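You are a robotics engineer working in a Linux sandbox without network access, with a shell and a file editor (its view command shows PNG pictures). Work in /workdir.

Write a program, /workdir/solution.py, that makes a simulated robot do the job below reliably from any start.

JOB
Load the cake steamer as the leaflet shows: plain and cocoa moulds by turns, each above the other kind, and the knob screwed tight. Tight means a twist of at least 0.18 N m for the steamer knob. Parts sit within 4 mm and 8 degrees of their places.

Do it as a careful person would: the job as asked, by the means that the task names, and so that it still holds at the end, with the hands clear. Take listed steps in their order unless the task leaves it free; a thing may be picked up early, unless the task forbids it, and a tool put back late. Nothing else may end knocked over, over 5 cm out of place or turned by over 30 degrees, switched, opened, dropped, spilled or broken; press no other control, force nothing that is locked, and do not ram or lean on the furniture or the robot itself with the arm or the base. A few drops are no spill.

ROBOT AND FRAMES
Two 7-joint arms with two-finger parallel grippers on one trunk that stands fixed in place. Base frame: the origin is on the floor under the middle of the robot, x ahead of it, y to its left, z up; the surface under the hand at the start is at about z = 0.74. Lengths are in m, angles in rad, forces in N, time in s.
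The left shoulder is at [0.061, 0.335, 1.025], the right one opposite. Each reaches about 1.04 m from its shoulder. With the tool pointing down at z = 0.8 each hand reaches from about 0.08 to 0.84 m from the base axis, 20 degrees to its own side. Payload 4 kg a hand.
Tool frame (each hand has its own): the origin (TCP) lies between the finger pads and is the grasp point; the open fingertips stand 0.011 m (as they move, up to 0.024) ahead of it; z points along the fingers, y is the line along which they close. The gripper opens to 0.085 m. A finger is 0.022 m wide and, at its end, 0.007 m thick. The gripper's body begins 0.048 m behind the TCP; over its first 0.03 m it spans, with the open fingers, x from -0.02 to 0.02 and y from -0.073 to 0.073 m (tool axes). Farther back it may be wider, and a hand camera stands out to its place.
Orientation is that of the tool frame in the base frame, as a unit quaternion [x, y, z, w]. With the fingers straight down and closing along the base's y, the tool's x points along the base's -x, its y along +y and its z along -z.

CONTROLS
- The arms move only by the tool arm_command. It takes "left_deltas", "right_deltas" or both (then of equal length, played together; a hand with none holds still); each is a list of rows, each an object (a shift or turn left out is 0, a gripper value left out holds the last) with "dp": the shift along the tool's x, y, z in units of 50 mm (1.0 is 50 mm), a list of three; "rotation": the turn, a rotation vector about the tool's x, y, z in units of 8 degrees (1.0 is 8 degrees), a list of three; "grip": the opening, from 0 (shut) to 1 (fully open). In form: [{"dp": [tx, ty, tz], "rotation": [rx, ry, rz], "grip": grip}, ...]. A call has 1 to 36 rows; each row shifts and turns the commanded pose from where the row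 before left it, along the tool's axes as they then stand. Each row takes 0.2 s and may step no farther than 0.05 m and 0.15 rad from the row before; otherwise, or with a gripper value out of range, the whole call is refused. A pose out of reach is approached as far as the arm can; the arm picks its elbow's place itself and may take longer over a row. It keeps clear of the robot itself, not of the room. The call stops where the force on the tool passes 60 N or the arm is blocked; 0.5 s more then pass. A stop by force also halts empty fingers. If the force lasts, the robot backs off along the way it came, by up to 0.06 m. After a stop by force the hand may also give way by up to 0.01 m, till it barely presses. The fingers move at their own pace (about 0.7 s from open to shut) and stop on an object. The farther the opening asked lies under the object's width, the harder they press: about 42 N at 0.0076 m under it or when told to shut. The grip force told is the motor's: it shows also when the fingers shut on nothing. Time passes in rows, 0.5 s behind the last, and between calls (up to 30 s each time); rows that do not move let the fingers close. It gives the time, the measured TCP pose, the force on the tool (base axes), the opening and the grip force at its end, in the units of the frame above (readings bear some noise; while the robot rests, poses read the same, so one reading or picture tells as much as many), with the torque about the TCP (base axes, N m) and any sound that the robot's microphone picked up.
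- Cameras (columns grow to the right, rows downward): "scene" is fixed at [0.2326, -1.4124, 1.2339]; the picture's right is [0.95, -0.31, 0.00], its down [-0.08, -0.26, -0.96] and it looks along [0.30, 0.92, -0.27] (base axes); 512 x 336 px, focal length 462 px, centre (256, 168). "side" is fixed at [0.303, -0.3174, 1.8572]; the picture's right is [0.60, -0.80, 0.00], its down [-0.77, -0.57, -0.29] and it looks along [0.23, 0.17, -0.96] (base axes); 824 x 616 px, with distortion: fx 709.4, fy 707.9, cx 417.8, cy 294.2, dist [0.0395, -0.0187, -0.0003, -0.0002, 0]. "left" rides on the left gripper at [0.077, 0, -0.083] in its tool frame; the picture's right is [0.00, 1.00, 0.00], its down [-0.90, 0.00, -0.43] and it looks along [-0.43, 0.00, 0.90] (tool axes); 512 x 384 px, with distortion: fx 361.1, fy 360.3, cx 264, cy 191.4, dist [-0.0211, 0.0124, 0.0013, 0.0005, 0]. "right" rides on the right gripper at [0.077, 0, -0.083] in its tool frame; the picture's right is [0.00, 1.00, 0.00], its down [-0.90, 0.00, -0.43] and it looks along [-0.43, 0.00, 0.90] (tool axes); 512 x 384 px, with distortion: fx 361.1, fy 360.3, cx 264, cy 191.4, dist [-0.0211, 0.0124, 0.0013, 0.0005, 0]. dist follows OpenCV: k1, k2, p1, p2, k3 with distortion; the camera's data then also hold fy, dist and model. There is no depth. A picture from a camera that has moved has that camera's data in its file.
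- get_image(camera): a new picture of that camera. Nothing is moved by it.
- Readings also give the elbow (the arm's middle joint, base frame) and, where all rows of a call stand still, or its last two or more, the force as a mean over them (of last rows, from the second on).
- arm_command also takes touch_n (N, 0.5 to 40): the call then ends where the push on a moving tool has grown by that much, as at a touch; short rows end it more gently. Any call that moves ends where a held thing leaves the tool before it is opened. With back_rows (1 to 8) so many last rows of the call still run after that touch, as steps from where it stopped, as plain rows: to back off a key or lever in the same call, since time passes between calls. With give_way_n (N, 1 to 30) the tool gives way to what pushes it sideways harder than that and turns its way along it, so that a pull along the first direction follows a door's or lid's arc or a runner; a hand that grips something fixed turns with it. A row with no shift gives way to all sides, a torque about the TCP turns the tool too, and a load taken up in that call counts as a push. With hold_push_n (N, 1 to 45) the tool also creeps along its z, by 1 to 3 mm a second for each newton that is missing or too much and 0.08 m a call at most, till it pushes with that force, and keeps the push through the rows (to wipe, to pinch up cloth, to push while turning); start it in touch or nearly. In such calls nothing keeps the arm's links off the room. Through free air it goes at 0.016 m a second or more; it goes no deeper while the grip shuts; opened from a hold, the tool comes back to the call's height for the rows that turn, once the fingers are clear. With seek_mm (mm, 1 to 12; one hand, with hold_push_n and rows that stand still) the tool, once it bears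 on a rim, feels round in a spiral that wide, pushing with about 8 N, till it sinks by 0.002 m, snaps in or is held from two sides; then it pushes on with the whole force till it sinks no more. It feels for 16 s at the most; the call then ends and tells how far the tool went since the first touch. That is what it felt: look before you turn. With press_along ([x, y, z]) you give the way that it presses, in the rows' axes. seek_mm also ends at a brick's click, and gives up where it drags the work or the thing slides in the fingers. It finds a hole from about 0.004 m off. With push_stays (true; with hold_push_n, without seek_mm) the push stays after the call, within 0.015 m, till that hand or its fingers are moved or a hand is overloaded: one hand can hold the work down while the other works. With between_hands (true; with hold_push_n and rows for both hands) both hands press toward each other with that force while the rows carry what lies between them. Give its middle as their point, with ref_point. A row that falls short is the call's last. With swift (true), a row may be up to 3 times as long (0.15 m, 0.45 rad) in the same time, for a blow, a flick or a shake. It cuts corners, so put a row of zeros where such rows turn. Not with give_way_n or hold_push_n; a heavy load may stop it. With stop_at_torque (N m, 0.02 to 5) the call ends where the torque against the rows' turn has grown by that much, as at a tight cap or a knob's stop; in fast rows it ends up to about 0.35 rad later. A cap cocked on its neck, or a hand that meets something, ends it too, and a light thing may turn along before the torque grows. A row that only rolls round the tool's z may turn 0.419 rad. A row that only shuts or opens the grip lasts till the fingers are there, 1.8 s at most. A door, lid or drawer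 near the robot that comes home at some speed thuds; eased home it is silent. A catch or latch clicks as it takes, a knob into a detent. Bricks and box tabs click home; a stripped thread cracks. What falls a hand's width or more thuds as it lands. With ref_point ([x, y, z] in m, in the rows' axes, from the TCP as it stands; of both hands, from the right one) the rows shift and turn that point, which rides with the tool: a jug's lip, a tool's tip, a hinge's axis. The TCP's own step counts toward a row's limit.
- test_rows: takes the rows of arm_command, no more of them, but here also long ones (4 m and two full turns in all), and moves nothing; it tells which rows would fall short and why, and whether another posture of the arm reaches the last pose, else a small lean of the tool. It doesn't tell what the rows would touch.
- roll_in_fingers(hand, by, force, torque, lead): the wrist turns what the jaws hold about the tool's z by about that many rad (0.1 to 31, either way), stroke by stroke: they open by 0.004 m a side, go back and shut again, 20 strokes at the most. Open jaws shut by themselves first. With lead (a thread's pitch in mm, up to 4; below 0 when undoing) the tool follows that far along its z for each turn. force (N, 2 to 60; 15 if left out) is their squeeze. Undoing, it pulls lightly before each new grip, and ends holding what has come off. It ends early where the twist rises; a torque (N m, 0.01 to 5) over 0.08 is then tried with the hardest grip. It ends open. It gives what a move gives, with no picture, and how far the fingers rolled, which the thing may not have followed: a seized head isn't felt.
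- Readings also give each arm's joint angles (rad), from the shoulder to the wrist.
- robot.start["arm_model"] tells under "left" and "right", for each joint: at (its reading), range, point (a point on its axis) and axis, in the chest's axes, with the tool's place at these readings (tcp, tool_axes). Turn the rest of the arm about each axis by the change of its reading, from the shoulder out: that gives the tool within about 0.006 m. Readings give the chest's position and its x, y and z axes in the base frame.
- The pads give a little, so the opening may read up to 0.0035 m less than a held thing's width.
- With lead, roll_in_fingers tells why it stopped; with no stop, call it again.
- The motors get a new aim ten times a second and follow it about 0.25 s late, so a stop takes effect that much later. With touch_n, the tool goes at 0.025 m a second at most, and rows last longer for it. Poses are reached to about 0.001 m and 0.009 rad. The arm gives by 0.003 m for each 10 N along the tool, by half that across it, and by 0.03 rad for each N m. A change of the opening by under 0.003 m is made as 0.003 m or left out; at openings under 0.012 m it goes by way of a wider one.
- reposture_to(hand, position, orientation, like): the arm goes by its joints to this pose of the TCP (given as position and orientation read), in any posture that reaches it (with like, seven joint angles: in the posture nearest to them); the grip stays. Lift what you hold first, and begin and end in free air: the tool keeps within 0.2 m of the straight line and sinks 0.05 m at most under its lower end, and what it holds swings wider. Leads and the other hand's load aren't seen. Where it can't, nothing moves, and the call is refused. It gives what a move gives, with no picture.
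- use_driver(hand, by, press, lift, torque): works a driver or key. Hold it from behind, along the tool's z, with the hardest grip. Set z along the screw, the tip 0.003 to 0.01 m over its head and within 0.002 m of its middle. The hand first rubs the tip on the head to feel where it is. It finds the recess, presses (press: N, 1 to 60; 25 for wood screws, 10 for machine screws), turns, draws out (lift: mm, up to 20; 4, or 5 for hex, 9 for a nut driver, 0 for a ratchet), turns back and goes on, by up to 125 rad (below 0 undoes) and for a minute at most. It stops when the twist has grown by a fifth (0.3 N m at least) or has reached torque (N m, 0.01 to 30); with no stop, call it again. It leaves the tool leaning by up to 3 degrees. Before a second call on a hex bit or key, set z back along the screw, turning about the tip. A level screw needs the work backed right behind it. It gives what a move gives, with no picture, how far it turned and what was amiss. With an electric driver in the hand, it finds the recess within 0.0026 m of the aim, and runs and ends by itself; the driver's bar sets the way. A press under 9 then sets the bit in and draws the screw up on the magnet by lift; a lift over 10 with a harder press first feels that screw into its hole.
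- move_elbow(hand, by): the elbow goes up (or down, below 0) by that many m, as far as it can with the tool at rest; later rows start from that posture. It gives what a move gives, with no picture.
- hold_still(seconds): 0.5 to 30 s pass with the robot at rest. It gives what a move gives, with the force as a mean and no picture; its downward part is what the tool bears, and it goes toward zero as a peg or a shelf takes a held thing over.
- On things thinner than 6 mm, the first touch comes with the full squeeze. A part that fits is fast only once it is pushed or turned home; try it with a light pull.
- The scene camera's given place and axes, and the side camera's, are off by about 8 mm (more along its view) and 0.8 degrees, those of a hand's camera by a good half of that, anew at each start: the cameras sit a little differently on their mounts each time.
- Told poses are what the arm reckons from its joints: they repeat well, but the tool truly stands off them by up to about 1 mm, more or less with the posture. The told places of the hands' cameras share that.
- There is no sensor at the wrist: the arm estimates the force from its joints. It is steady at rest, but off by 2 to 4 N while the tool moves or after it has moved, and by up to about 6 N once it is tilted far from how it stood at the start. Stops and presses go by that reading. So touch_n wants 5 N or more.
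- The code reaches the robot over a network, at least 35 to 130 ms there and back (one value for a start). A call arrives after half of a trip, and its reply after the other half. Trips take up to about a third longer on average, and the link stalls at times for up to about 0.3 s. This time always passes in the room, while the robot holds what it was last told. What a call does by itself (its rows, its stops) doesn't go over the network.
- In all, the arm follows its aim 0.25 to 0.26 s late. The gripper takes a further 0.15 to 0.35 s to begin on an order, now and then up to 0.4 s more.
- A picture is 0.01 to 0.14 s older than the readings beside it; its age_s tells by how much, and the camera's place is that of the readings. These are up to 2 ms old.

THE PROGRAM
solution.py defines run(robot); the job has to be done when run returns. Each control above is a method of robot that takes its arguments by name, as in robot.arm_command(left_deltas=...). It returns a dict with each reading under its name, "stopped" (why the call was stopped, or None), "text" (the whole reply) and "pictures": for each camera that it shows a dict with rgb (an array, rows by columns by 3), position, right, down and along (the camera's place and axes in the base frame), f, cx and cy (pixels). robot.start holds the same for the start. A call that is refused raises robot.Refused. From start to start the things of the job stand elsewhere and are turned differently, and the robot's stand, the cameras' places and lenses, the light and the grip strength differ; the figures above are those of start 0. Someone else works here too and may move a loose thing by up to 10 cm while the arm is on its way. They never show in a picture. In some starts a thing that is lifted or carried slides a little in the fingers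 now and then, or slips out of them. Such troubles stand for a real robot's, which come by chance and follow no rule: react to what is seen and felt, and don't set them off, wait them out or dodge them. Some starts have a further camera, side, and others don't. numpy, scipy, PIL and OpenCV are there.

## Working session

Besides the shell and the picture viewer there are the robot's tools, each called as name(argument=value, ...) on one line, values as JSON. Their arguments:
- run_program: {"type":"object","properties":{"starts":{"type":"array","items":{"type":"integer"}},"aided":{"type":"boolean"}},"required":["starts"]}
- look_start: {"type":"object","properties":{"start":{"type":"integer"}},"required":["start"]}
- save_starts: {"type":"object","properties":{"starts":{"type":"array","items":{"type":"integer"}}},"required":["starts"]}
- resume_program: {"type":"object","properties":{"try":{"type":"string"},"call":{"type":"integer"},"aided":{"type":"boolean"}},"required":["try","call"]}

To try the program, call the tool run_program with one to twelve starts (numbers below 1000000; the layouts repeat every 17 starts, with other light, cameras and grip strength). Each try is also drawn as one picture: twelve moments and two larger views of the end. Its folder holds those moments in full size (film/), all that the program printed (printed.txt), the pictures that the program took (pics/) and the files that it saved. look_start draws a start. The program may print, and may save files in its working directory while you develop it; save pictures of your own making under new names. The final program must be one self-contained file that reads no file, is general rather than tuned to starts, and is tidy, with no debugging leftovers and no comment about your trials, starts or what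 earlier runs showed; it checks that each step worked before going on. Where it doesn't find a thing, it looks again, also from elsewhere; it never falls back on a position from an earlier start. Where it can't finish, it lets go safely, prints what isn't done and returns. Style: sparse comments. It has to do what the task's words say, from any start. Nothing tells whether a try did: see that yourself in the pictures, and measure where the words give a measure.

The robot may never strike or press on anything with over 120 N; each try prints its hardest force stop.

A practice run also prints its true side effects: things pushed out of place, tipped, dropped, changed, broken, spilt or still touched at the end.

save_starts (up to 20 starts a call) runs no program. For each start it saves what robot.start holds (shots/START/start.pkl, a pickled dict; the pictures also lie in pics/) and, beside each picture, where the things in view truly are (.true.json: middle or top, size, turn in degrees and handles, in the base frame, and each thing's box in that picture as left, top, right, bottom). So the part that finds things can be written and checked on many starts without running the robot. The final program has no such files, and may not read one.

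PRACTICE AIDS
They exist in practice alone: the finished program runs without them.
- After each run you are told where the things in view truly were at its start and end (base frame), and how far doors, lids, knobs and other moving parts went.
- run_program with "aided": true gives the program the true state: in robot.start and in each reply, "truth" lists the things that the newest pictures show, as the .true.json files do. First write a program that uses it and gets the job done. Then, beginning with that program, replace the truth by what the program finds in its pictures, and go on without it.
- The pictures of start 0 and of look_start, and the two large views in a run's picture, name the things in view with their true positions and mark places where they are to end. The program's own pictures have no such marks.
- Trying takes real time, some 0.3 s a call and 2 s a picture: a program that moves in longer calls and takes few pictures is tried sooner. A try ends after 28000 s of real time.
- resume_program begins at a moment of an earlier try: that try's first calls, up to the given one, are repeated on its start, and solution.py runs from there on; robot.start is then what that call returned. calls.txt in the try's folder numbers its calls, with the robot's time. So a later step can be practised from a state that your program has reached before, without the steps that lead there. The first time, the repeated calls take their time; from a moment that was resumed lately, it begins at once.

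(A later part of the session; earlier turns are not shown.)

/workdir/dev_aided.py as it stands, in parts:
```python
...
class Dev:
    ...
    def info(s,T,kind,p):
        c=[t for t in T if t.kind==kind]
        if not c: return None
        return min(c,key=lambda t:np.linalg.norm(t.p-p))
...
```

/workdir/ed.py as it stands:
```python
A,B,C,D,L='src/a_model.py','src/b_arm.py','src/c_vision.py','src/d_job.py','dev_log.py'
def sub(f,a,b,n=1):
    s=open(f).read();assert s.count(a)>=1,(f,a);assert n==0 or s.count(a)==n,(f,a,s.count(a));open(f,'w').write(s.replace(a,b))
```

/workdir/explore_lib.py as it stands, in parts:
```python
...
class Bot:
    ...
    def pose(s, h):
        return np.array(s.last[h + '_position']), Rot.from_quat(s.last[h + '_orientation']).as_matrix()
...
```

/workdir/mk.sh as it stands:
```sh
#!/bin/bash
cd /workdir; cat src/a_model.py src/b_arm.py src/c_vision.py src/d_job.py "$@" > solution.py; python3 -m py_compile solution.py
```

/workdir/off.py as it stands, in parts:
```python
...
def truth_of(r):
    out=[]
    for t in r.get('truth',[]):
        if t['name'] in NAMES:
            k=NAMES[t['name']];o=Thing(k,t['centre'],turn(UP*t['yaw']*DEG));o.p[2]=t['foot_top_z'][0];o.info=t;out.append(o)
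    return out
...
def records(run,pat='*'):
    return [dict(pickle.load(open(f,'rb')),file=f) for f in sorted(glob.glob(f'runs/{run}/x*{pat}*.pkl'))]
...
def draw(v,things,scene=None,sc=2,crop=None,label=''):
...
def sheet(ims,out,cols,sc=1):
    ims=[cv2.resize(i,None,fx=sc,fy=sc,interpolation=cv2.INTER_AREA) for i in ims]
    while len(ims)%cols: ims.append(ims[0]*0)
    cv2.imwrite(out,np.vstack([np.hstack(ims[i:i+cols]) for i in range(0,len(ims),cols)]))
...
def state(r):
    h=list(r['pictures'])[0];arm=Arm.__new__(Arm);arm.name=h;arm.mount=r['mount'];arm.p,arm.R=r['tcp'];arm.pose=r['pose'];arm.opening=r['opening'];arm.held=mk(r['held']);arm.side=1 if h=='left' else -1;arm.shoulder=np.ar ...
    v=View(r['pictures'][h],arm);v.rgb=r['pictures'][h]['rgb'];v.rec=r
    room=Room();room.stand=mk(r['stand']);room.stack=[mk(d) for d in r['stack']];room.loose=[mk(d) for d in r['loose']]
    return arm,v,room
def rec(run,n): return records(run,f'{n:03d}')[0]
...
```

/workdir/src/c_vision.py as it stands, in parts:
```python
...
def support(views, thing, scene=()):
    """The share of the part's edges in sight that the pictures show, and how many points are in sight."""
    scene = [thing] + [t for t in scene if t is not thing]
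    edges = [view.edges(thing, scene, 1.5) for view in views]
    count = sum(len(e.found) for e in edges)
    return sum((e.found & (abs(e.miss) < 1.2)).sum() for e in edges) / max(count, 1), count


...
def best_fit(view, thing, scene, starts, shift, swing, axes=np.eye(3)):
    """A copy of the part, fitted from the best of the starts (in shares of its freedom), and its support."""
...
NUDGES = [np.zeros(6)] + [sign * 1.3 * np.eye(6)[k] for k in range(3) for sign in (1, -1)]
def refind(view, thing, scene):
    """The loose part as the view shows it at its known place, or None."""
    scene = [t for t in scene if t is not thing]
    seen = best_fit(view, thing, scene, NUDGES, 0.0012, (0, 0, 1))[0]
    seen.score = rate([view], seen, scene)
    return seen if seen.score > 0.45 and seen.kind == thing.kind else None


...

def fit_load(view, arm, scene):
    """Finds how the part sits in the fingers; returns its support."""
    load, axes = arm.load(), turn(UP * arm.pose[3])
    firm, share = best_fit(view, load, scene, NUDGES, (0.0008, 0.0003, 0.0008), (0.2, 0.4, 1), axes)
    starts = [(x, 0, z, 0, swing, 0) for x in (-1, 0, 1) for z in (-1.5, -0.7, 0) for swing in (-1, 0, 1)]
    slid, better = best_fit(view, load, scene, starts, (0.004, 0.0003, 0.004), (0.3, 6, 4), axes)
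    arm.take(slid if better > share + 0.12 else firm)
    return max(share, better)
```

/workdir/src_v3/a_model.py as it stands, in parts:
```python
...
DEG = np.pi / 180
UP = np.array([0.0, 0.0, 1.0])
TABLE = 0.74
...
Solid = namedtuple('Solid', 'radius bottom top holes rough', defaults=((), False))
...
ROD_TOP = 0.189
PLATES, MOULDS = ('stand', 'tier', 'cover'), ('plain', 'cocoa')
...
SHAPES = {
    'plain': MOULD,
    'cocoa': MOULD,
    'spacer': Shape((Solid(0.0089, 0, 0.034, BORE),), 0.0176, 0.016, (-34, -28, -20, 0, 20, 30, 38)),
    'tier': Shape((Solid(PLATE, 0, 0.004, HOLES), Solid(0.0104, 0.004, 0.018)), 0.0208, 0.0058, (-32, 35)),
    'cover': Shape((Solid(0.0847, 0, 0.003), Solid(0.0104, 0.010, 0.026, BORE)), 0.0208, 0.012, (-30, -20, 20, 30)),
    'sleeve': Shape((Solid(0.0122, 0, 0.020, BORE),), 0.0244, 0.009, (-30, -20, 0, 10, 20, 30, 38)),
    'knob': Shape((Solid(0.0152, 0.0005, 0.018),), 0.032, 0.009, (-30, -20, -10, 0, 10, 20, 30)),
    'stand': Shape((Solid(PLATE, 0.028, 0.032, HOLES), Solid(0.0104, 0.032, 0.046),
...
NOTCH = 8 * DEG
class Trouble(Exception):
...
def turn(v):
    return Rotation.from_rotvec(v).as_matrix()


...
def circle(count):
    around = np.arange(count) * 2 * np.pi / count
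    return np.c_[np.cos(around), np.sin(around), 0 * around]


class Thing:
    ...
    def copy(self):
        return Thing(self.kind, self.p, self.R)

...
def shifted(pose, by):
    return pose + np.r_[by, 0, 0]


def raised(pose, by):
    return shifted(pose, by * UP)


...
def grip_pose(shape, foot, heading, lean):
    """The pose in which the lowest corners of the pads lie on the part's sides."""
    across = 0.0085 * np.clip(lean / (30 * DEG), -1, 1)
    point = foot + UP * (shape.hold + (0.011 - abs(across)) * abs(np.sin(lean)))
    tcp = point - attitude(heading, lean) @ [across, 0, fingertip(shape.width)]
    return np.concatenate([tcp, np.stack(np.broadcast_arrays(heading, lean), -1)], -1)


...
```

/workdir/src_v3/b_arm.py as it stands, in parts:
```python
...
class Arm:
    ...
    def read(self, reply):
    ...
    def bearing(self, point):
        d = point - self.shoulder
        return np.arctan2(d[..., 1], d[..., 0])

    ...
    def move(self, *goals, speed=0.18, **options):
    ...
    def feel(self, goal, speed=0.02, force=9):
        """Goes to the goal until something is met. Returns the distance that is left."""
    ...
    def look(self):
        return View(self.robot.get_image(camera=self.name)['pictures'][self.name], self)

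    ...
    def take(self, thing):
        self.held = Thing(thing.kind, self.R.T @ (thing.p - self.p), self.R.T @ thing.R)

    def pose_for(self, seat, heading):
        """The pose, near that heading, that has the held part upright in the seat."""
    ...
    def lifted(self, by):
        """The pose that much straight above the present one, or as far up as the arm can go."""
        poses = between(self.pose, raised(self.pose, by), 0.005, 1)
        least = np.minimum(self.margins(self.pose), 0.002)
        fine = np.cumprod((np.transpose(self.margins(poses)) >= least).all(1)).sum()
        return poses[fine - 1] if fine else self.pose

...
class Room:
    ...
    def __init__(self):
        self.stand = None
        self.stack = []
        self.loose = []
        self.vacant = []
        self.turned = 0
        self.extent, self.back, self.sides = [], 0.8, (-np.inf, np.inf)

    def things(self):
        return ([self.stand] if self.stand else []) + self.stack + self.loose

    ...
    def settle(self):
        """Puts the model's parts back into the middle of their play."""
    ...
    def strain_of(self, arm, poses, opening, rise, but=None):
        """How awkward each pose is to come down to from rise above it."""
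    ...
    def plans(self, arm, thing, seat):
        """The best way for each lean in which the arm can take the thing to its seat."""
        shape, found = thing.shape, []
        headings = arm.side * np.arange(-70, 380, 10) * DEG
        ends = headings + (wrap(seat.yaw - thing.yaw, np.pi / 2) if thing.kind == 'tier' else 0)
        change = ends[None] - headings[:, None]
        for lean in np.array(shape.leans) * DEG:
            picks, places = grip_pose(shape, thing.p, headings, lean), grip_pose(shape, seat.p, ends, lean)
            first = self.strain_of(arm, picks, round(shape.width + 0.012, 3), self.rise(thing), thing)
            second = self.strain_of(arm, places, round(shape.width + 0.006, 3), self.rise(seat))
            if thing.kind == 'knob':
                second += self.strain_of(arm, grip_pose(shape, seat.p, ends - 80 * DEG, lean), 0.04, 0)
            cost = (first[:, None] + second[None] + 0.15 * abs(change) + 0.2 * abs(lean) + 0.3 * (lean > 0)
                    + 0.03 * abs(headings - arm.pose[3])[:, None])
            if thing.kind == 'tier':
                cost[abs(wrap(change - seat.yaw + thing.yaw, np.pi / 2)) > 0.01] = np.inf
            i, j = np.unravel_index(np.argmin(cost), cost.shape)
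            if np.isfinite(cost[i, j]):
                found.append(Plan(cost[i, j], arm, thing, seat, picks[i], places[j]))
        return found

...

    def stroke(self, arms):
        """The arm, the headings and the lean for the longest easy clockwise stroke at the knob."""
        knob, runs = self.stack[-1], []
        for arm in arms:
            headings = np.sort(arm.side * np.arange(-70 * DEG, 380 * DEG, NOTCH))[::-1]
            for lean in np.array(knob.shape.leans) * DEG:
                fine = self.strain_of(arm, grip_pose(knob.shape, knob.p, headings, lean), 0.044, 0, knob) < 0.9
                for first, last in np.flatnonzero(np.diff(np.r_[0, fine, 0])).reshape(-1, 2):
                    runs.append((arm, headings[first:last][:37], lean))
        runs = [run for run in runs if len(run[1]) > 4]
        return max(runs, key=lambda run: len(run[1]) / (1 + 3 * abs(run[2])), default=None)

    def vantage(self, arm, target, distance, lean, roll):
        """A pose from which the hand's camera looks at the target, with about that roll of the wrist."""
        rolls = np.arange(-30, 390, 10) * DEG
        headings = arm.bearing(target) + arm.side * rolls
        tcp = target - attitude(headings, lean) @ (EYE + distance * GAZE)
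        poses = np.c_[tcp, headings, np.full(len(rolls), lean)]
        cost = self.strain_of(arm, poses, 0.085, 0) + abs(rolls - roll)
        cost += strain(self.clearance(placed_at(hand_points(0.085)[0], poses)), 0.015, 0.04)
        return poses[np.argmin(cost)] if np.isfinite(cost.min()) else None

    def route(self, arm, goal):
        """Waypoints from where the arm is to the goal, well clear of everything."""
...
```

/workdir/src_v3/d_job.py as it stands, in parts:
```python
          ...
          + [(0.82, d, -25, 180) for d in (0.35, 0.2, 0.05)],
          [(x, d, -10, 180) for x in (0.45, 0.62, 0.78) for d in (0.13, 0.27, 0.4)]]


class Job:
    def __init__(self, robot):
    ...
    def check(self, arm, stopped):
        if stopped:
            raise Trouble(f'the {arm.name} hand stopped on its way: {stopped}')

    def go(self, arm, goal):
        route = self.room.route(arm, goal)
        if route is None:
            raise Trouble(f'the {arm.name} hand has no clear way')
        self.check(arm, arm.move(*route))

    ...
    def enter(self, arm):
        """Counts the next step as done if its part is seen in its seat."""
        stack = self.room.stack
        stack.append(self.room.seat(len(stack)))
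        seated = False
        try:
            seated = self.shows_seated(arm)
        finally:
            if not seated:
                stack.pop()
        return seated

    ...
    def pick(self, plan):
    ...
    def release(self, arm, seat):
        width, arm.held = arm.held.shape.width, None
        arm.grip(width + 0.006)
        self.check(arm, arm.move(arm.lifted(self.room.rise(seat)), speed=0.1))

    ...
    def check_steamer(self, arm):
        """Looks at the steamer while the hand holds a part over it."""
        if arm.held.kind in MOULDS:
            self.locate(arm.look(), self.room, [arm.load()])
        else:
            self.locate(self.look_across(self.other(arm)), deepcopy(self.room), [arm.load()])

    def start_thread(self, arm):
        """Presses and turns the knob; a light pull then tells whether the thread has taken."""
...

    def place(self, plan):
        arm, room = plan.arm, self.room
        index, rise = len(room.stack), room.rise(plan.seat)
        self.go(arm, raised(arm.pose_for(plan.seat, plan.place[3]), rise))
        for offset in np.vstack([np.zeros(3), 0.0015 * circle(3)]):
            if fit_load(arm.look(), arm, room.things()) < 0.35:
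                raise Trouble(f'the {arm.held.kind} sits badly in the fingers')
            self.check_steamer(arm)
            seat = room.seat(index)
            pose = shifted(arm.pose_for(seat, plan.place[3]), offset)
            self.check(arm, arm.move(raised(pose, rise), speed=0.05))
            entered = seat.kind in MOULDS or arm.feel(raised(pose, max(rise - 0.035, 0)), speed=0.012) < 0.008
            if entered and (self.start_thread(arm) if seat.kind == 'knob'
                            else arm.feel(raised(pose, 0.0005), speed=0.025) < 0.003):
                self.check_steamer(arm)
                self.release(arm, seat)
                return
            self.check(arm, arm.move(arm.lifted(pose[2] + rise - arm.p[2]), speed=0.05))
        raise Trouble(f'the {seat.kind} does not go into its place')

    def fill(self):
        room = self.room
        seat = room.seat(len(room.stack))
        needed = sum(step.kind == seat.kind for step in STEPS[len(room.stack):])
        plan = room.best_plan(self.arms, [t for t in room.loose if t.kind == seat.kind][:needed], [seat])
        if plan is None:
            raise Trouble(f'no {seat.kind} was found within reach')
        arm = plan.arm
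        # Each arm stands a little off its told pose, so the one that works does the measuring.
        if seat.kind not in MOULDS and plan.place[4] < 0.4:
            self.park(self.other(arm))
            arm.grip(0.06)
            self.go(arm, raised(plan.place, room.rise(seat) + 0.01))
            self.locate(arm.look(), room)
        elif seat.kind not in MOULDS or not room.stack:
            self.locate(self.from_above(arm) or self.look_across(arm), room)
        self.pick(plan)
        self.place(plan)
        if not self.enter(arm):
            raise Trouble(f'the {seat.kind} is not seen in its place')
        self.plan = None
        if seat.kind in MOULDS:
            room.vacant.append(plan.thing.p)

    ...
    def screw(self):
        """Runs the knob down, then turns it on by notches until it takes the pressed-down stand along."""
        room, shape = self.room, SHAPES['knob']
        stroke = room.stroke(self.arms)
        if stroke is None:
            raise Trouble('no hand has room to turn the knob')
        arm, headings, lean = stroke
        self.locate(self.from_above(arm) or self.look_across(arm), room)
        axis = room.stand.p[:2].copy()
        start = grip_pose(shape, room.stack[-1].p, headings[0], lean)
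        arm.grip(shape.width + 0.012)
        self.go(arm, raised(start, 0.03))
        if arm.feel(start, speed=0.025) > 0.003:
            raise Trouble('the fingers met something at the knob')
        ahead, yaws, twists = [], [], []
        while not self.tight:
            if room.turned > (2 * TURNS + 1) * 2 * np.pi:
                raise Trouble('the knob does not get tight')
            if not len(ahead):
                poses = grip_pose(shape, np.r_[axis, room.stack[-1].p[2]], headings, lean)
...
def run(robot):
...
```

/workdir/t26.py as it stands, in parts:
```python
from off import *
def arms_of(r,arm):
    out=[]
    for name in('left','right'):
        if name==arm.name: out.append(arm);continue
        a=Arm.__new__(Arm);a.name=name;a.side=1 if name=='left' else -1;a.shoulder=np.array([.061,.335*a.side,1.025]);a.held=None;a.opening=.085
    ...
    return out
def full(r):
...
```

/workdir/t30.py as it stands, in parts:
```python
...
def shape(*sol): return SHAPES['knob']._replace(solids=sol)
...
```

```bash
cd /workdir && python3 - <<'EOF'
import re,glob,numpy as np
n=0
for f in sorted(glob.glob('runs/0[12]*_start*/dev.txt')):
    for l in open(f):
        m=re.search(r'load ([\d.]+)/([\d.]+) (\w+) err \[(.*?)\] tilt ([\d.]+)/(\d+) moved \[(.*?)\] w ([\d.]+) prior\s+err \[(.*?)\] tilt ([\d.]+)/(\d+)',l)
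        if m:
            n+=1;e,mv,pe=(np.array(m[k].split(),float) for k in(4,7,9))
            if abs(pe).max()>2.5 or abs(e).max()>2.5 or int(m[6])>1 or float(m[5])>2 or float(m[1])<.6: print(f[5:15],l[:170].strip())
print(n)
EOF
```

```text
021_start0 [103 t171 x35]   load 0.87/1.00 plain err [-1.4 -0.1 -9.3] tilt 0.9/0 moved [-5.3  0.1  7.8] w 0.0539 prior  err [-1.4  0.7  0.2] tilt 0.3/0
021_start0 [228 t380 x58]   load 0.47/0.77 cocoa err [-1.7  0.4  1.5] tilt 0.5/0 moved [ 1.5  0.4 -0.5] w 0.0539 prior  err [-0.3  1.4  1.2] tilt 0.3/0
021_start0 [313 t518 x74]   load 0.43/0.67 knob err [-1.8 -0.4 -3.4] tilt 0.3/0 moved [-1.9 -0.1  2. ] w 0.0311 prior  err [-0.7  0.7 -1.1] tilt 0.3/0
021_start2 [120 t199 x38]   load 0.76/0.90 cocoa err [-0.2  0.2 -2.7] tilt 3.5/0 moved [1.  0.1 1.5] w 0.0536 prior  err [ 0.2 -0.2 -1. ] tilt 0.3/0
021_start3 [68 t122 x29]   load 0.91/0.95 plain err [ 0.1 -0.1  2.1] tilt 0.5/0 moved [0.1 0.  1.8] w 0.0528 prior  err [0.3 0.4 3.9] tilt 0.5/0
021_start3 [120 t204 x38]   load 0.87/0.87 cocoa err [ 0.2 -1.7  2.9] tilt 0.3/0 moved [-0.2 -0.2 -0.9] w 0.0536 prior  err [ 0.  -1.7  2. ] tilt 0.3/0
021_start4 [232 t400 x58]   load 0.00/0.09 cocoa err [74.9 70.8 46.2] tilt 0.2/0 moved [ 0. -0. -0.] w 0.0493 prior  err [74.9 70.8 46.2] tilt 0.2/0
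021_start4 [297 t511 x70]   load 0.56/0.64 sleeve err [-0.7  0.3 -0.3] tilt 0.2/1 moved [-0.3  0.  -0.1] w 0.0194 prior  err [-0.3  0.2 -0.2] tilt 0.2/1
023_start2 [130 t218 x45]   load 0.88/0.88 cocoa err [ 0.1  0.9 -2.2] tilt 3.5/0 moved [0.6 0.1 1.7] w 0.0536 prior  err [ 0.8  0.2 -0.4] tilt 0.4/0
023_start3 [130 t228 x45]   load 0.80/0.80 cocoa err [ 0.3 -1.2  1.2] tilt 0.9/0 moved [1.5 0.2 4.3] w 0.0528 prior  err [ 0.5 -0.9  5.7] tilt 0.3/0
023_start4 [279 t482 x90]   load 0.90/0.90 plain err [-0.7 -0.8  2.6] tilt 0.3/0 moved [-0.1  0.1 -0.8] w 0.0536 prior  err [-0.7 -0.9  1.7] tilt 0.3/0
023_start4 [373 t648 x113]   load 0.59/0.51 sleeve err [-0.5 -0.5 -0.8] tilt 0.1/0 moved [-0.7  0.  -0.5] w 0.0191 prior  err [ 0.3 -0.7 -1. ] tilt 0.1/0
023_start4 [399 t698 x119]   load 0.85/0.85 knob err [-2.6 -2.1 -2.2] tilt 10.8/0 moved [-4.  -0.  -0.2] w 0.0317 prior  err [-0.8 -1.  -1.1] tilt 0.1/0
023_start4 [411 t717 x121]   load 0.58/0.58 knob err [ 0.2 -1.   4.6] tilt 7.9/10 moved [ 4.1  0.  -1. ] w 0.0317 prior  err [-0.9  0.4  1.7] tilt 0.4/10
023_start5 [111 t194 x40]   load 0.94/0.94 plain err [-0.4  0.6  1.2] tilt 0.6/0 moved [-0.6  0.1  4.2] w 0.0527 prior  err [-0.5  0.1  5.4] tilt 0.3/0
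023_start5 [353 t621 x109]   load 0.83/0.80 cover err [-1.6  0.5  2.5] tilt 0.6/1 moved [-1.5 -0.4  0.4] w 0.0192 prior  err [-1.1  1.6  3.3] tilt 0.2/1
023_start6 [430 t685 x125]   load 0.81/0.81 knob err [-0.9  0.7 -0.2] tilt 3.1/2 moved [-1.   0.1  0.1] w 0.0307 prior  err [-0.5  0.5  0.1] tilt 0.2/2
023_start7 [372 t653 x113]   load 0.57/0.48 sleeve err [-0.2  0.1 -0.1] tilt 0.1/0 moved [ 0.1 -0.1  0.3] w 0.0199 prior  err [-0.3  0.3  0.2] tilt 0.1/0
023_start7 [398 t704 x119]   load 0.57/0.50 knob err [0.6 0.6 0.5] tilt 0.2/0 moved [0.1 0.1 0.4] w 0.0309 prior  err [0.5 0.6 0.9] tilt 0.1/0
023_start8 [218 t389 x67]   load 0.81/0.77 cocoa err [-0.5 -0.9 -2.5] tilt 0.0/0 moved [-0.3 -0.1 -0.2] w 0.0536 prior  err [-0.3 -0.6 -2.6] tilt 0.0/0
157
```

```bash
cd /workdir && python3 - <<'EOF'
from ed import *
s=open(C).read();i=s.index('def fit_load')
s=s[:i]+'''def fit_load(view, arm, scene):
    """Finds how the part sits in the fingers: as taken, slid down, or tipped. Returns its support."""
    load, axes = arm.load(), turn(UP * arm.pose[3])
    sunk = [(0, 0, z, 0, 0, 0) for z in (-2, -1.5, -1, -0.5)]
    tipped = [(x, 0, z, 0, swing, 0) for x in (-1, 0, 1) for z in (-1.5, -0.7, 0) for swing in (-1, 0, 1)]
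    best, share = None, -1
    for starts, shift, swing, lead in ((NUDGES, (0.0008, 0.0003, 0.0008), (0.2, 0.4, 1), 0),
                                       (sunk, (0.001, 0.0003, 0.004), (0.2, 0.4, 1), 0.1),
                                       (tipped, (0.004, 0.0003, 0.004), (0.3, 6, 4), 0.25)):
        seen, shown = best_fit(view, load, scene, starts, shift, swing, axes)
        if shown > share + lead:
            best, share = seen, shown
    arm.take(best)
    return share

'''
open(C,'w').write(s)
sub(A,"Solid(0.0152, 0.0005, 0.018)","Solid(0.0151, 0.001, 0.018)")
EOF
./mk.sh; cat > t31.py <<'EOF'
from off import *
from multiprocessing import Pool
def job(run):
    out=[]
    for r in records(run,'place')+records(run,'set_down'):
        if not r['held']: continue
        arm,v,room=state(r);p0=arm.load();T=[t for t in truth_of(r) if t.kind==p0.kind]
        if not T: continue
        q=min(T,key=lambda t:np.linalg.norm(t.p-p0.p));s=fit_load(v,arm,room.things());l=arm.load()
        out.append((run,r['file'][-22:-10],l.kind,s,(l.p-q.p)*1e3,(p0.p-q.p)*1e3,l.tilt/DEG,q.info['tilt']))
    return out
if __name__=='__main__':
    res=sum(Pool(8).map(job,[d[5:] for d in sorted(glob.glob('runs/02[135-9]_start*'))]),[])
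    for k in SHAPES:
        a=[x for x in res if x[2]==k and abs(x[4]).max()<20]
        if a: print(k,len(a),'share',np.round(np.percentile([x[3] for x in a],[0,10,50]),2),'rms',np.round(np.sqrt(np.mean([x[4]**2 for x in a],0)),2),'prior',np.round(np.sqrt(np.mean([x[5]**2 for x in a],0)),2))
    for x in res:
        if abs(x[4]).max()>2.4 or abs(x[5]).max()>2.4 or abs(x[6]-x[7])>2: print(*x[:3],round(x[3],2),np.round(x[4],1),np.round(x[5],1),round(x[6],1),x[7])
EOF
nproc; python3 t31.py
```

```text
2
plain 45 share [0.7  0.82 0.9 ] rms [0.55 0.64 2.01] prior [0.53 0.76 1.47]
cocoa 43 share [0.7  0.74 0.84] rms [0.61 0.73 1.31] prior [0.71 0.78 1.52]
spacer 22 share [0.66 0.72 0.78] rms [0.53 0.53 0.6 ] prior [0.54 0.63 0.73]
tier 11 share [0.77 0.78 0.87] rms [0.51 0.37 0.66] prior [0.39 0.85 0.68]
cover 10 share [0.8  0.83 0.85] rms [0.77 0.71 1.14] prior [0.55 0.97 1.46]
sleeve 11 share [0.47 0.57 0.69] rms [0.47 0.42 0.72] prior [0.4  0.43 0.78]
knob 24 share [0.58 0.68 0.76] rms [0.67 0.66 1.  ] prior [0.69 0.75 1.11]
021_start0 0/x038_right cocoa 0.76 [-0.3  0.   2. ] [-0.6  0.4  2.5] 0.6 1
021_start3 t3/x029_left plain 0.91 [-0.  -0.1  2.1] [0.1 0.4 3.9] 0.5 0
021_start3 3/x038_right cocoa 0.87 [ 0.3 -1.7  2.9] [ 0.1 -1.7  2. ] 0.3 0
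021_start4 4/x052_right cocoa 0.81 [-0.8 -2.  -0.6] [-0.4 -1.7 -2.5] 0.4 0
021_start4 t4/x058_left cocoa 0.0 [74.9 70.8 46.2] [74.9 70.8 46.2] 0.2 0
023_start3 3/x045_right cocoa 0.8 [ 0.  -1.1  1. ] [ 0.4 -1.   5.7] 0.5 0
023_start4 t4/x030_left plain 0.99 [-0.2  1.9 -9. ] [ 0.1  1.8 -0.4] 0.3 0
023_start4 4/x085_right cocoa 0.79 [-0.2 -1.4 -1.9] [-0.7 -1.6 -2.5] 0.3 0
023_start4 4/x090_right plain 0.9 [-0.6 -0.9  2.6] [-0.7 -1.   1.7] 0.3 0
023_start4 4/x121_right knob 0.58 [-0.8  0.2  1.5] [-0.9  0.4  1.7] 0.4 10
023_start5 5/x040_right plain 0.96 [-0.3  0.4  1. ] [-0.5  0.1  5.4] 0.3 0
023_start5 5/x109_right cover 0.8 [-1.7  0.3  2.5] [-1.1  1.6  3.3] 0.6 1
023_start8 t8/x067_left cocoa 0.79 [-0.5 -0.8 -2.4] [-0.3 -0.6 -2.6] 0.0 0
```

```bash
cd /workdir && cat > t32.py <<'EOF'
from off import *
ims=[]
for run,n in(('023_start4',30),('023_start3',45),('023_start4',121)):
    r=rec(run,n);arm,v,room=state(r);scene=room.things();load,axes=arm.load(),turn(UP*arm.pose[3])
    sunk = [(0, 0, z, 0, 0, 0) for z in (-2, -1.5, -1, -0.5)]
    tipped = [(x, 0, z, 0, swing, 0) for x in (-1, 0, 1) for z in (-1.5, -0.7, 0) for swing in (-1, 0, 1)]
    for starts, shift, swing in ((NUDGES, (0.0008, 0.0003, 0.0008), (0.2, 0.4, 1)),(sunk, (0.001, 0.0003, 0.004), (0.2, 0.4, 1)),(tipped, (0.004, 0.0003, 0.004), (0.3, 6, 4))):
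        seen, shown = best_fit(v, load, scene, starts, shift, swing, axes)
        print(run,n,np.round((seen.p-load.p)*1e3,1),round(seen.tilt/DEG,1),support([v],seen,scene),round(arm.pose[4]/DEG))
        ims.append(draw(v,[seen],scene+[seen],sc=1))
sheet(ims,'v.png',3)
EOF
python3 t32.py
```

```text
023_start4 30 [ 0.1 -1.3  0.5] 0.4 (np.float64(0.8375), 80) -24
023_start4 30 [-0.3  0.2 -8.6] 0.3 (np.float64(0.9894736842105263), 95) -24
023_start4 30 [-0.2 -2.3  2. ] 0.7 (np.float64(0.967391304347826), 92) -24
023_start3 45 [ 0.6 -0.8 -0.8] 0.3 (np.float64(0.3014705882352941), 136) 16
023_start3 45 [-0.4 -0.  -4.8] 0.5 (np.float64(0.8029197080291971), 137) 16
023_start3 45 [-0.  -0.4 -4.5] 0.9 (np.float64(0.7956204379562044), 137) 16
023_start4 121 [ 0.  -0.2 -0.1] 0.4 (np.float64(0.5846153846153846), 65) -31
023_start4 121 [ 0.  -0.1 -0.9] 0.4 (np.float64(0.582089552238806), 67) -31
023_start4 121 [ 1.8 -2.4 -0.5] 0.4 (np.float64(0.5967741935483871), 62) -31
```

View /workdir/v.png

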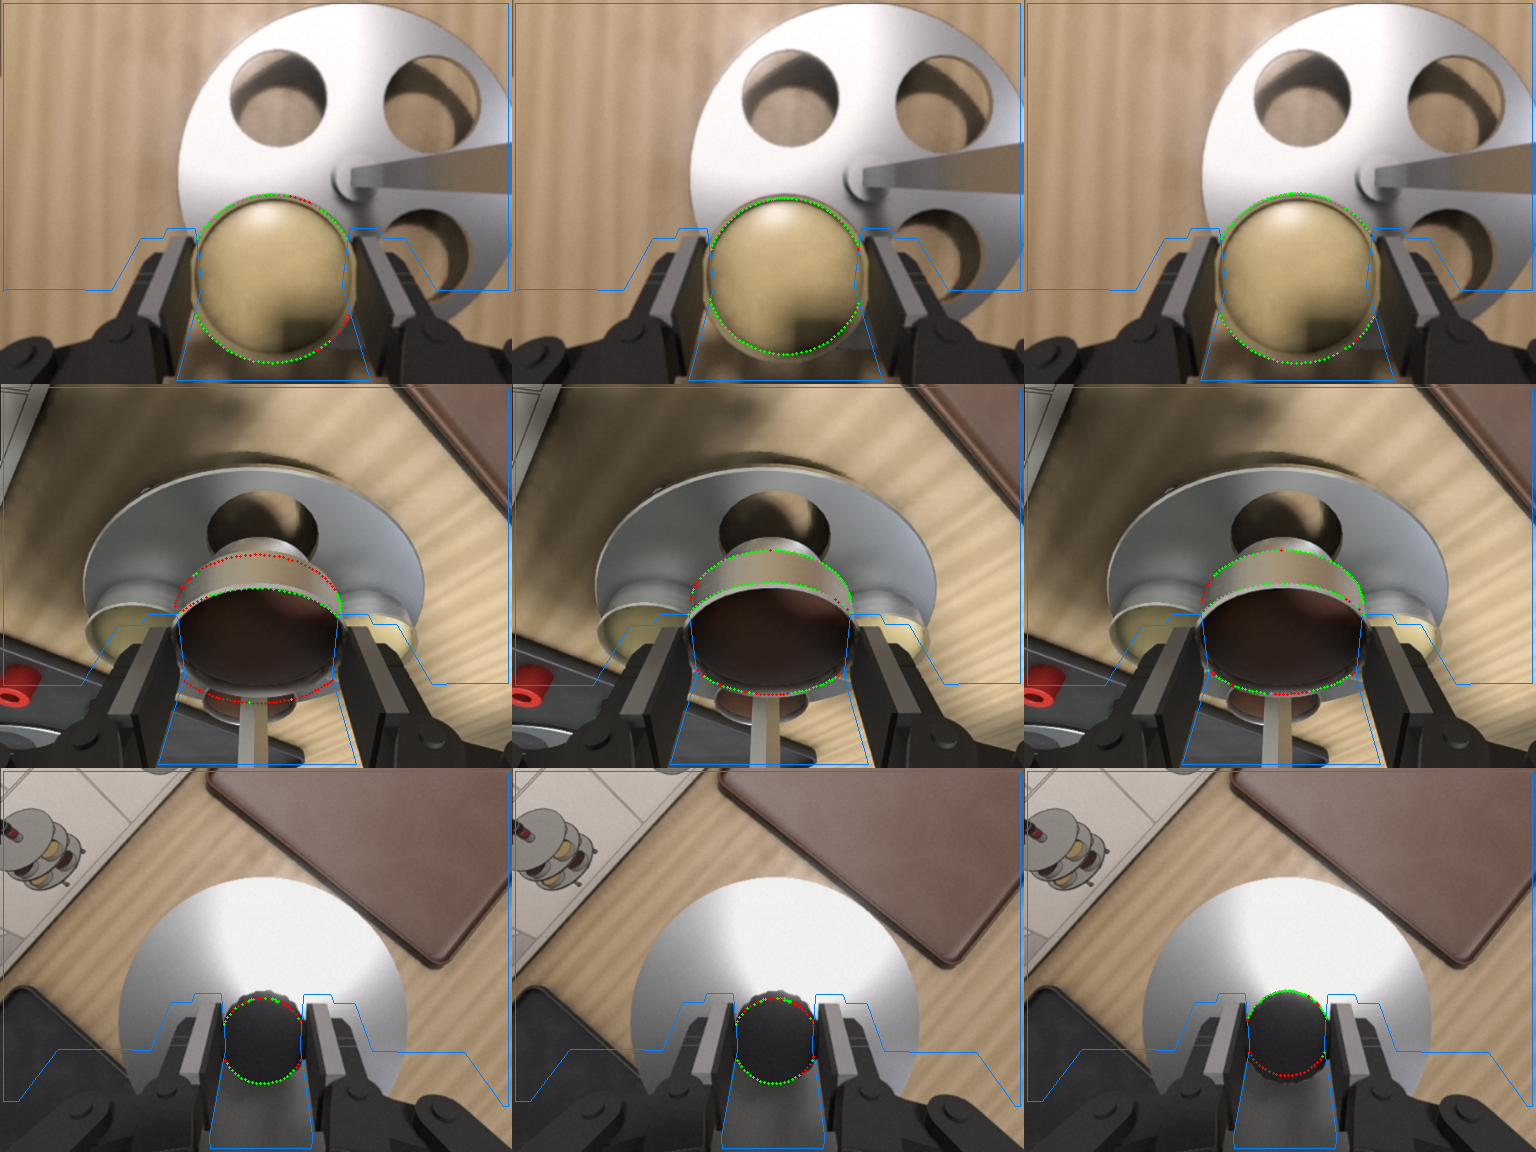

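```bash
cd /workdir && python3 - <<'EOF'
from ed import *
sub(C,"(0.2, 0.4, 1), 0.1),","(0.2, 0.4, 1), 0.2),")
sub(C,"seen.score > 0.45 and seen.kind == thing.kind","seen.score > (0.35 if thing.kind == 'knob' else 0.45) and seen.kind == thing.kind")
# probing
s=open(D).read();i=s.index('    def place(self, plan):');j=s.index('    def fill(self):')
s=s[:i]+'''    def lower(self, arm, pose, rise):
        """Whether the part goes from that far above the pose all the way into its place."""
        if arm.held.kind == 'knob':
            return arm.feel(pose, speed=0.012) < 0.003 and self.start_thread(arm)
        if arm.held.kind not in MOULDS and arm.feel(raised(pose, rise - 0.035), speed=0.012) > 0.006:
            return False
        return arm.feel(raised(pose, 0.0005), speed=0.025) < 0.003

    def place(self, plan):
        arm, room = plan.arm, self.room
        index, rise = len(room.stack), room.rise(plan.seat)
        self.go(arm, raised(arm.pose_for(plan.seat, plan.place[3]), rise))
        for offsets in PROBES:
            if fit_load(arm.look(), arm, room.things()) < 0.35:
                raise Trouble(f'the {arm.held.kind} sits badly in the fingers')
            self.check_steamer(arm)
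            seat = room.seat(index)
            for offset in offsets:
                pose = shifted(arm.pose_for(seat, plan.place[3]), offset)
                self.check(arm, arm.move(raised(pose, rise), speed=0.05))
                if self.lower(arm, pose, rise):
                    self.check_steamer(arm)
                    self.release(arm, seat)
                    return
                self.check(arm, arm.move(arm.lifted(pose[2] + rise - arm.p[2]), speed=0.05))
        raise Trouble(f'the {seat.kind} does not go into its place')

'''+s[j:]
open(D,'w').write(s)
sub(D,"""for d in (0.13, 0.27, 0.4)]]
""","""for d in (0.13, 0.27, 0.4)]]
# Offsets at which to try a part that doesn't go in, with a fresh look before each group.
PROBES = [0 * circle(1), 0.0018 * circle(6), np.vstack([0 * circle(1), 0.0031 * circle(12)[1::2]])]
""")
# varied retries
sub(B,"""        self.turned = 0
        self.extent""","""        self.tried = []
        self.turned = 0
        self.extent""")
sub(B,"""                    + 0.03 * abs(headings - arm.pose[3])[:, None])""","""                    + 0.03 * abs(headings - arm.pose[3])[:, None] + 0.7 * self.tried.count((arm.name, lean)))""")
sub(D,"""        arm = plan.arm
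        # Each arm""","""        arm = plan.arm
        room.tried.append((arm.name, plan.pick[4]))
        # Each arm""")
sub(D,"""            if not seated:
                stack.pop()
""","""            if seated:
                self.room.tried = []
            else:
                stack.pop()
""")
# stroke
sub(B,"""                fine = self.strain_of(arm, grip_pose(knob.shape, knob.p, headings, lean), 0.044, 0, knob) < 0.9
""","""                fine = self.strain_of(arm, grip_pose(knob.shape, knob.p, headings, lean), 0.044, 0.02, knob) < 1.2
""")
sub(B,"""key=lambda run: len(run[1]) / (1 + 3 * abs(run[2])), default=None)""","""default=None, key=lambda run: len(run[1]) / (1 + 3 * abs(run[2]) + self.tried.count((run[0].name, run[2]))))""")
sub(D,"""        arm, headings, lean = stroke
""","""        arm, headings, lean = stroke
        room.tried.append((arm.name, lean))
""")
sub(D,"self.go(arm, raised(start, 0.03))","self.go(arm, raised(start, 0.02))")
EOF
./mk.sh; cat > t33.py <<'EOF'
from t26 import *
r=rec('023_start1',107);arm,v,room=full(r);arms=arms_of(r,arm)
for x in(.45,.5,.54,.58,.62,.66,.70,.74,.78):
    o=[]
    for y in(-.24,-.15,-.1,-.05,0,.04,.13):
        room.stand.p[:2]=x,y;room.settle();room.back=max(x+.09,.77);st=room.stroke(arms)
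        if st is None: o.append('   none      ');continue
        a,h,lean=st;a=copy(a);top=np.r_[x,y,TABLE+ROD_TOP];a.pose=np.array([.4,.44*a.side,1.04,100*DEG*a.side,0])
        p=room.vantage(a,top,.17,-25*DEG,a.side*(a.pose[3]-a.bearing(top)))
        if p is not None: a.pose=p
        a.opening=.044;ok=room.route(a,raised(grip_pose(SHAPES['knob'],room.stack[-1].p,h[0],lean),.02)) is not None
        o.append(f'{a.name[0]}{lean/DEG:4.0f} {len(h)*8:3d} {"v" if p is not None else "-"}{"r" if ok else "-"} ')
    print(x,*o)
EOF
python3 t33.py
```

```text
0.45 r   0 296 vr  l   0 296 vr  l   0 296 vr  l   0 296 vr  l   0 296 vr  l   0 296 vr  l   0 296 vr 
0.5 r   0 296 vr  l   0 296 vr  l   0 296 vr  l   0 296 vr  l   0 296 vr  l   0 296 vr  l   0 296 vr 
0.54 r   0 296 vr  l   0 296 vr  l   0 296 vr  l   0 296 vr  l   0 296 vr  l   0 296 vr  l   0 296 vr 
0.58 r   0 296 vr  r   0 296 vr  l   0 296 vr  l   0 296 vr  l   0 296 vr  l   0 296 vr  l   0 296 vr 
0.62 r   0 296 vr  r   0 296 vr  r   0 296 vr  l   0 296 vr  l   0 296 vr  l   0 296 vr  l   0 296 vr 
0.66 r   0 296 vr  r   0 296 vr  r   0 296 vr  r   0 296 vr  l -10 176 vr  l   0 296 vr  l   0 296 vr 
0.7 r   0 296 vr  r   0 296 vr  r   0 296 vr  r -10 144 vr  l -20 136 vr  l -10 136 vr  l   0 296 vr 
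0.74 r -10 176 vr  r -10 136 vr  r -10 104 vr  r -20 128 vr  l -20 104 vr  l -20 120 vr  l -10 120 vr 
0.78 r -20 136 vr  r -20 112 vr  r -20 104 vr  r -30 112 vr  l -30  96 vr  l -30 112 vr  l -20 112 vr 
```

```bash
cd /workdir && python3 - <<'EOF'
from ed import *
s=open(B).read();i=s.index('    def stroke(self, arms):');j=s.index('    def vantage(')
s=s[:i]+'''    def stroke(self, arms):
        """The arm, the headings and the lean for the longest easy clockwise stroke at the knob."""
        knob, best, most = self.stack[-1], None, 0
        for arm in arms:
            headings = np.sort(arm.side * np.arange(-70 * DEG, 380 * DEG, NOTCH))[::-1]
            for lean in np.array(knob.shape.leans) * DEG:
                cost = self.strain_of(arm, grip_pose(knob.shape, knob.p, headings, lean), 0.044, 0.02, knob)
                for first, last in np.flatnonzero(np.diff(np.r_[0, cost < 1.2, 0])).reshape(-1, 2):
                    run = slice(first, min(last, first + 37))
                    worth = (run.stop - first - 4) / (1 + 3 * abs(lean) + cost[run].mean()
                                                      + self.tried.count((arm.name, lean)))
                    if worth > most:
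                        best, most = (arm, headings[run], lean), worth
        return best

'''+s[j:]
open(B,'w').write(s)
EOF
./mk.sh; python3 t33.py; ./mk.sh dev_log.py
```

```text
0.45 r   0 296 vr  r   0 296 vr  l   0 296 vr  l   0 296 vr  r   0 296 vr  r   0 296 vr  l   0 296 vr 
0.5 r   0 296 vr  r   0 296 vr  l   0 296 vr  r   0 296 vr  l   0 296 vr  r   0 296 vr  l   0 296 vr 
0.54 r   0 296 vr  r   0 296 vr  r   0 296 vr  l   0 296 vr  r   0 296 vr  l   0 296 vr  l   0 296 vr 
0.58 r   0 296 vr  r   0 296 vr  r   0 296 vr  l   0 296 vr  r   0 296 vr  r   0 296 vr  l   0 296 vr 
0.62 r   0 296 vr  r   0 296 vr  r   0 296 vr  r   0 296 vr  l   0 296 vr  l   0 296 vr  l   0 296 vr 
0.66 r   0 296 vr  r   0 296 vr  r   0 296 vr  r   0 296 vr  l -10 176 vr  l   0 296 vr  l   0 296 vr 
0.7 r   0 296 vr  r   0 296 vr  r   0 296 vr  r -10 144 vr  l -20 136 vr  l -10 136 vr  l   0 296 vr 
0.74 r -10 176 vr  r -20 160 vr  r -20 136 vr  r -20 128 vr  l -30 120 vr  l -20 120 vr  l -20 152 vr 
0.78 r -20 136 vr  r -30 136 vr  r -30 120 vr  r -30 112 vr  l -30  96 vr  l -30 112 vr  l -30 128 vr 
```

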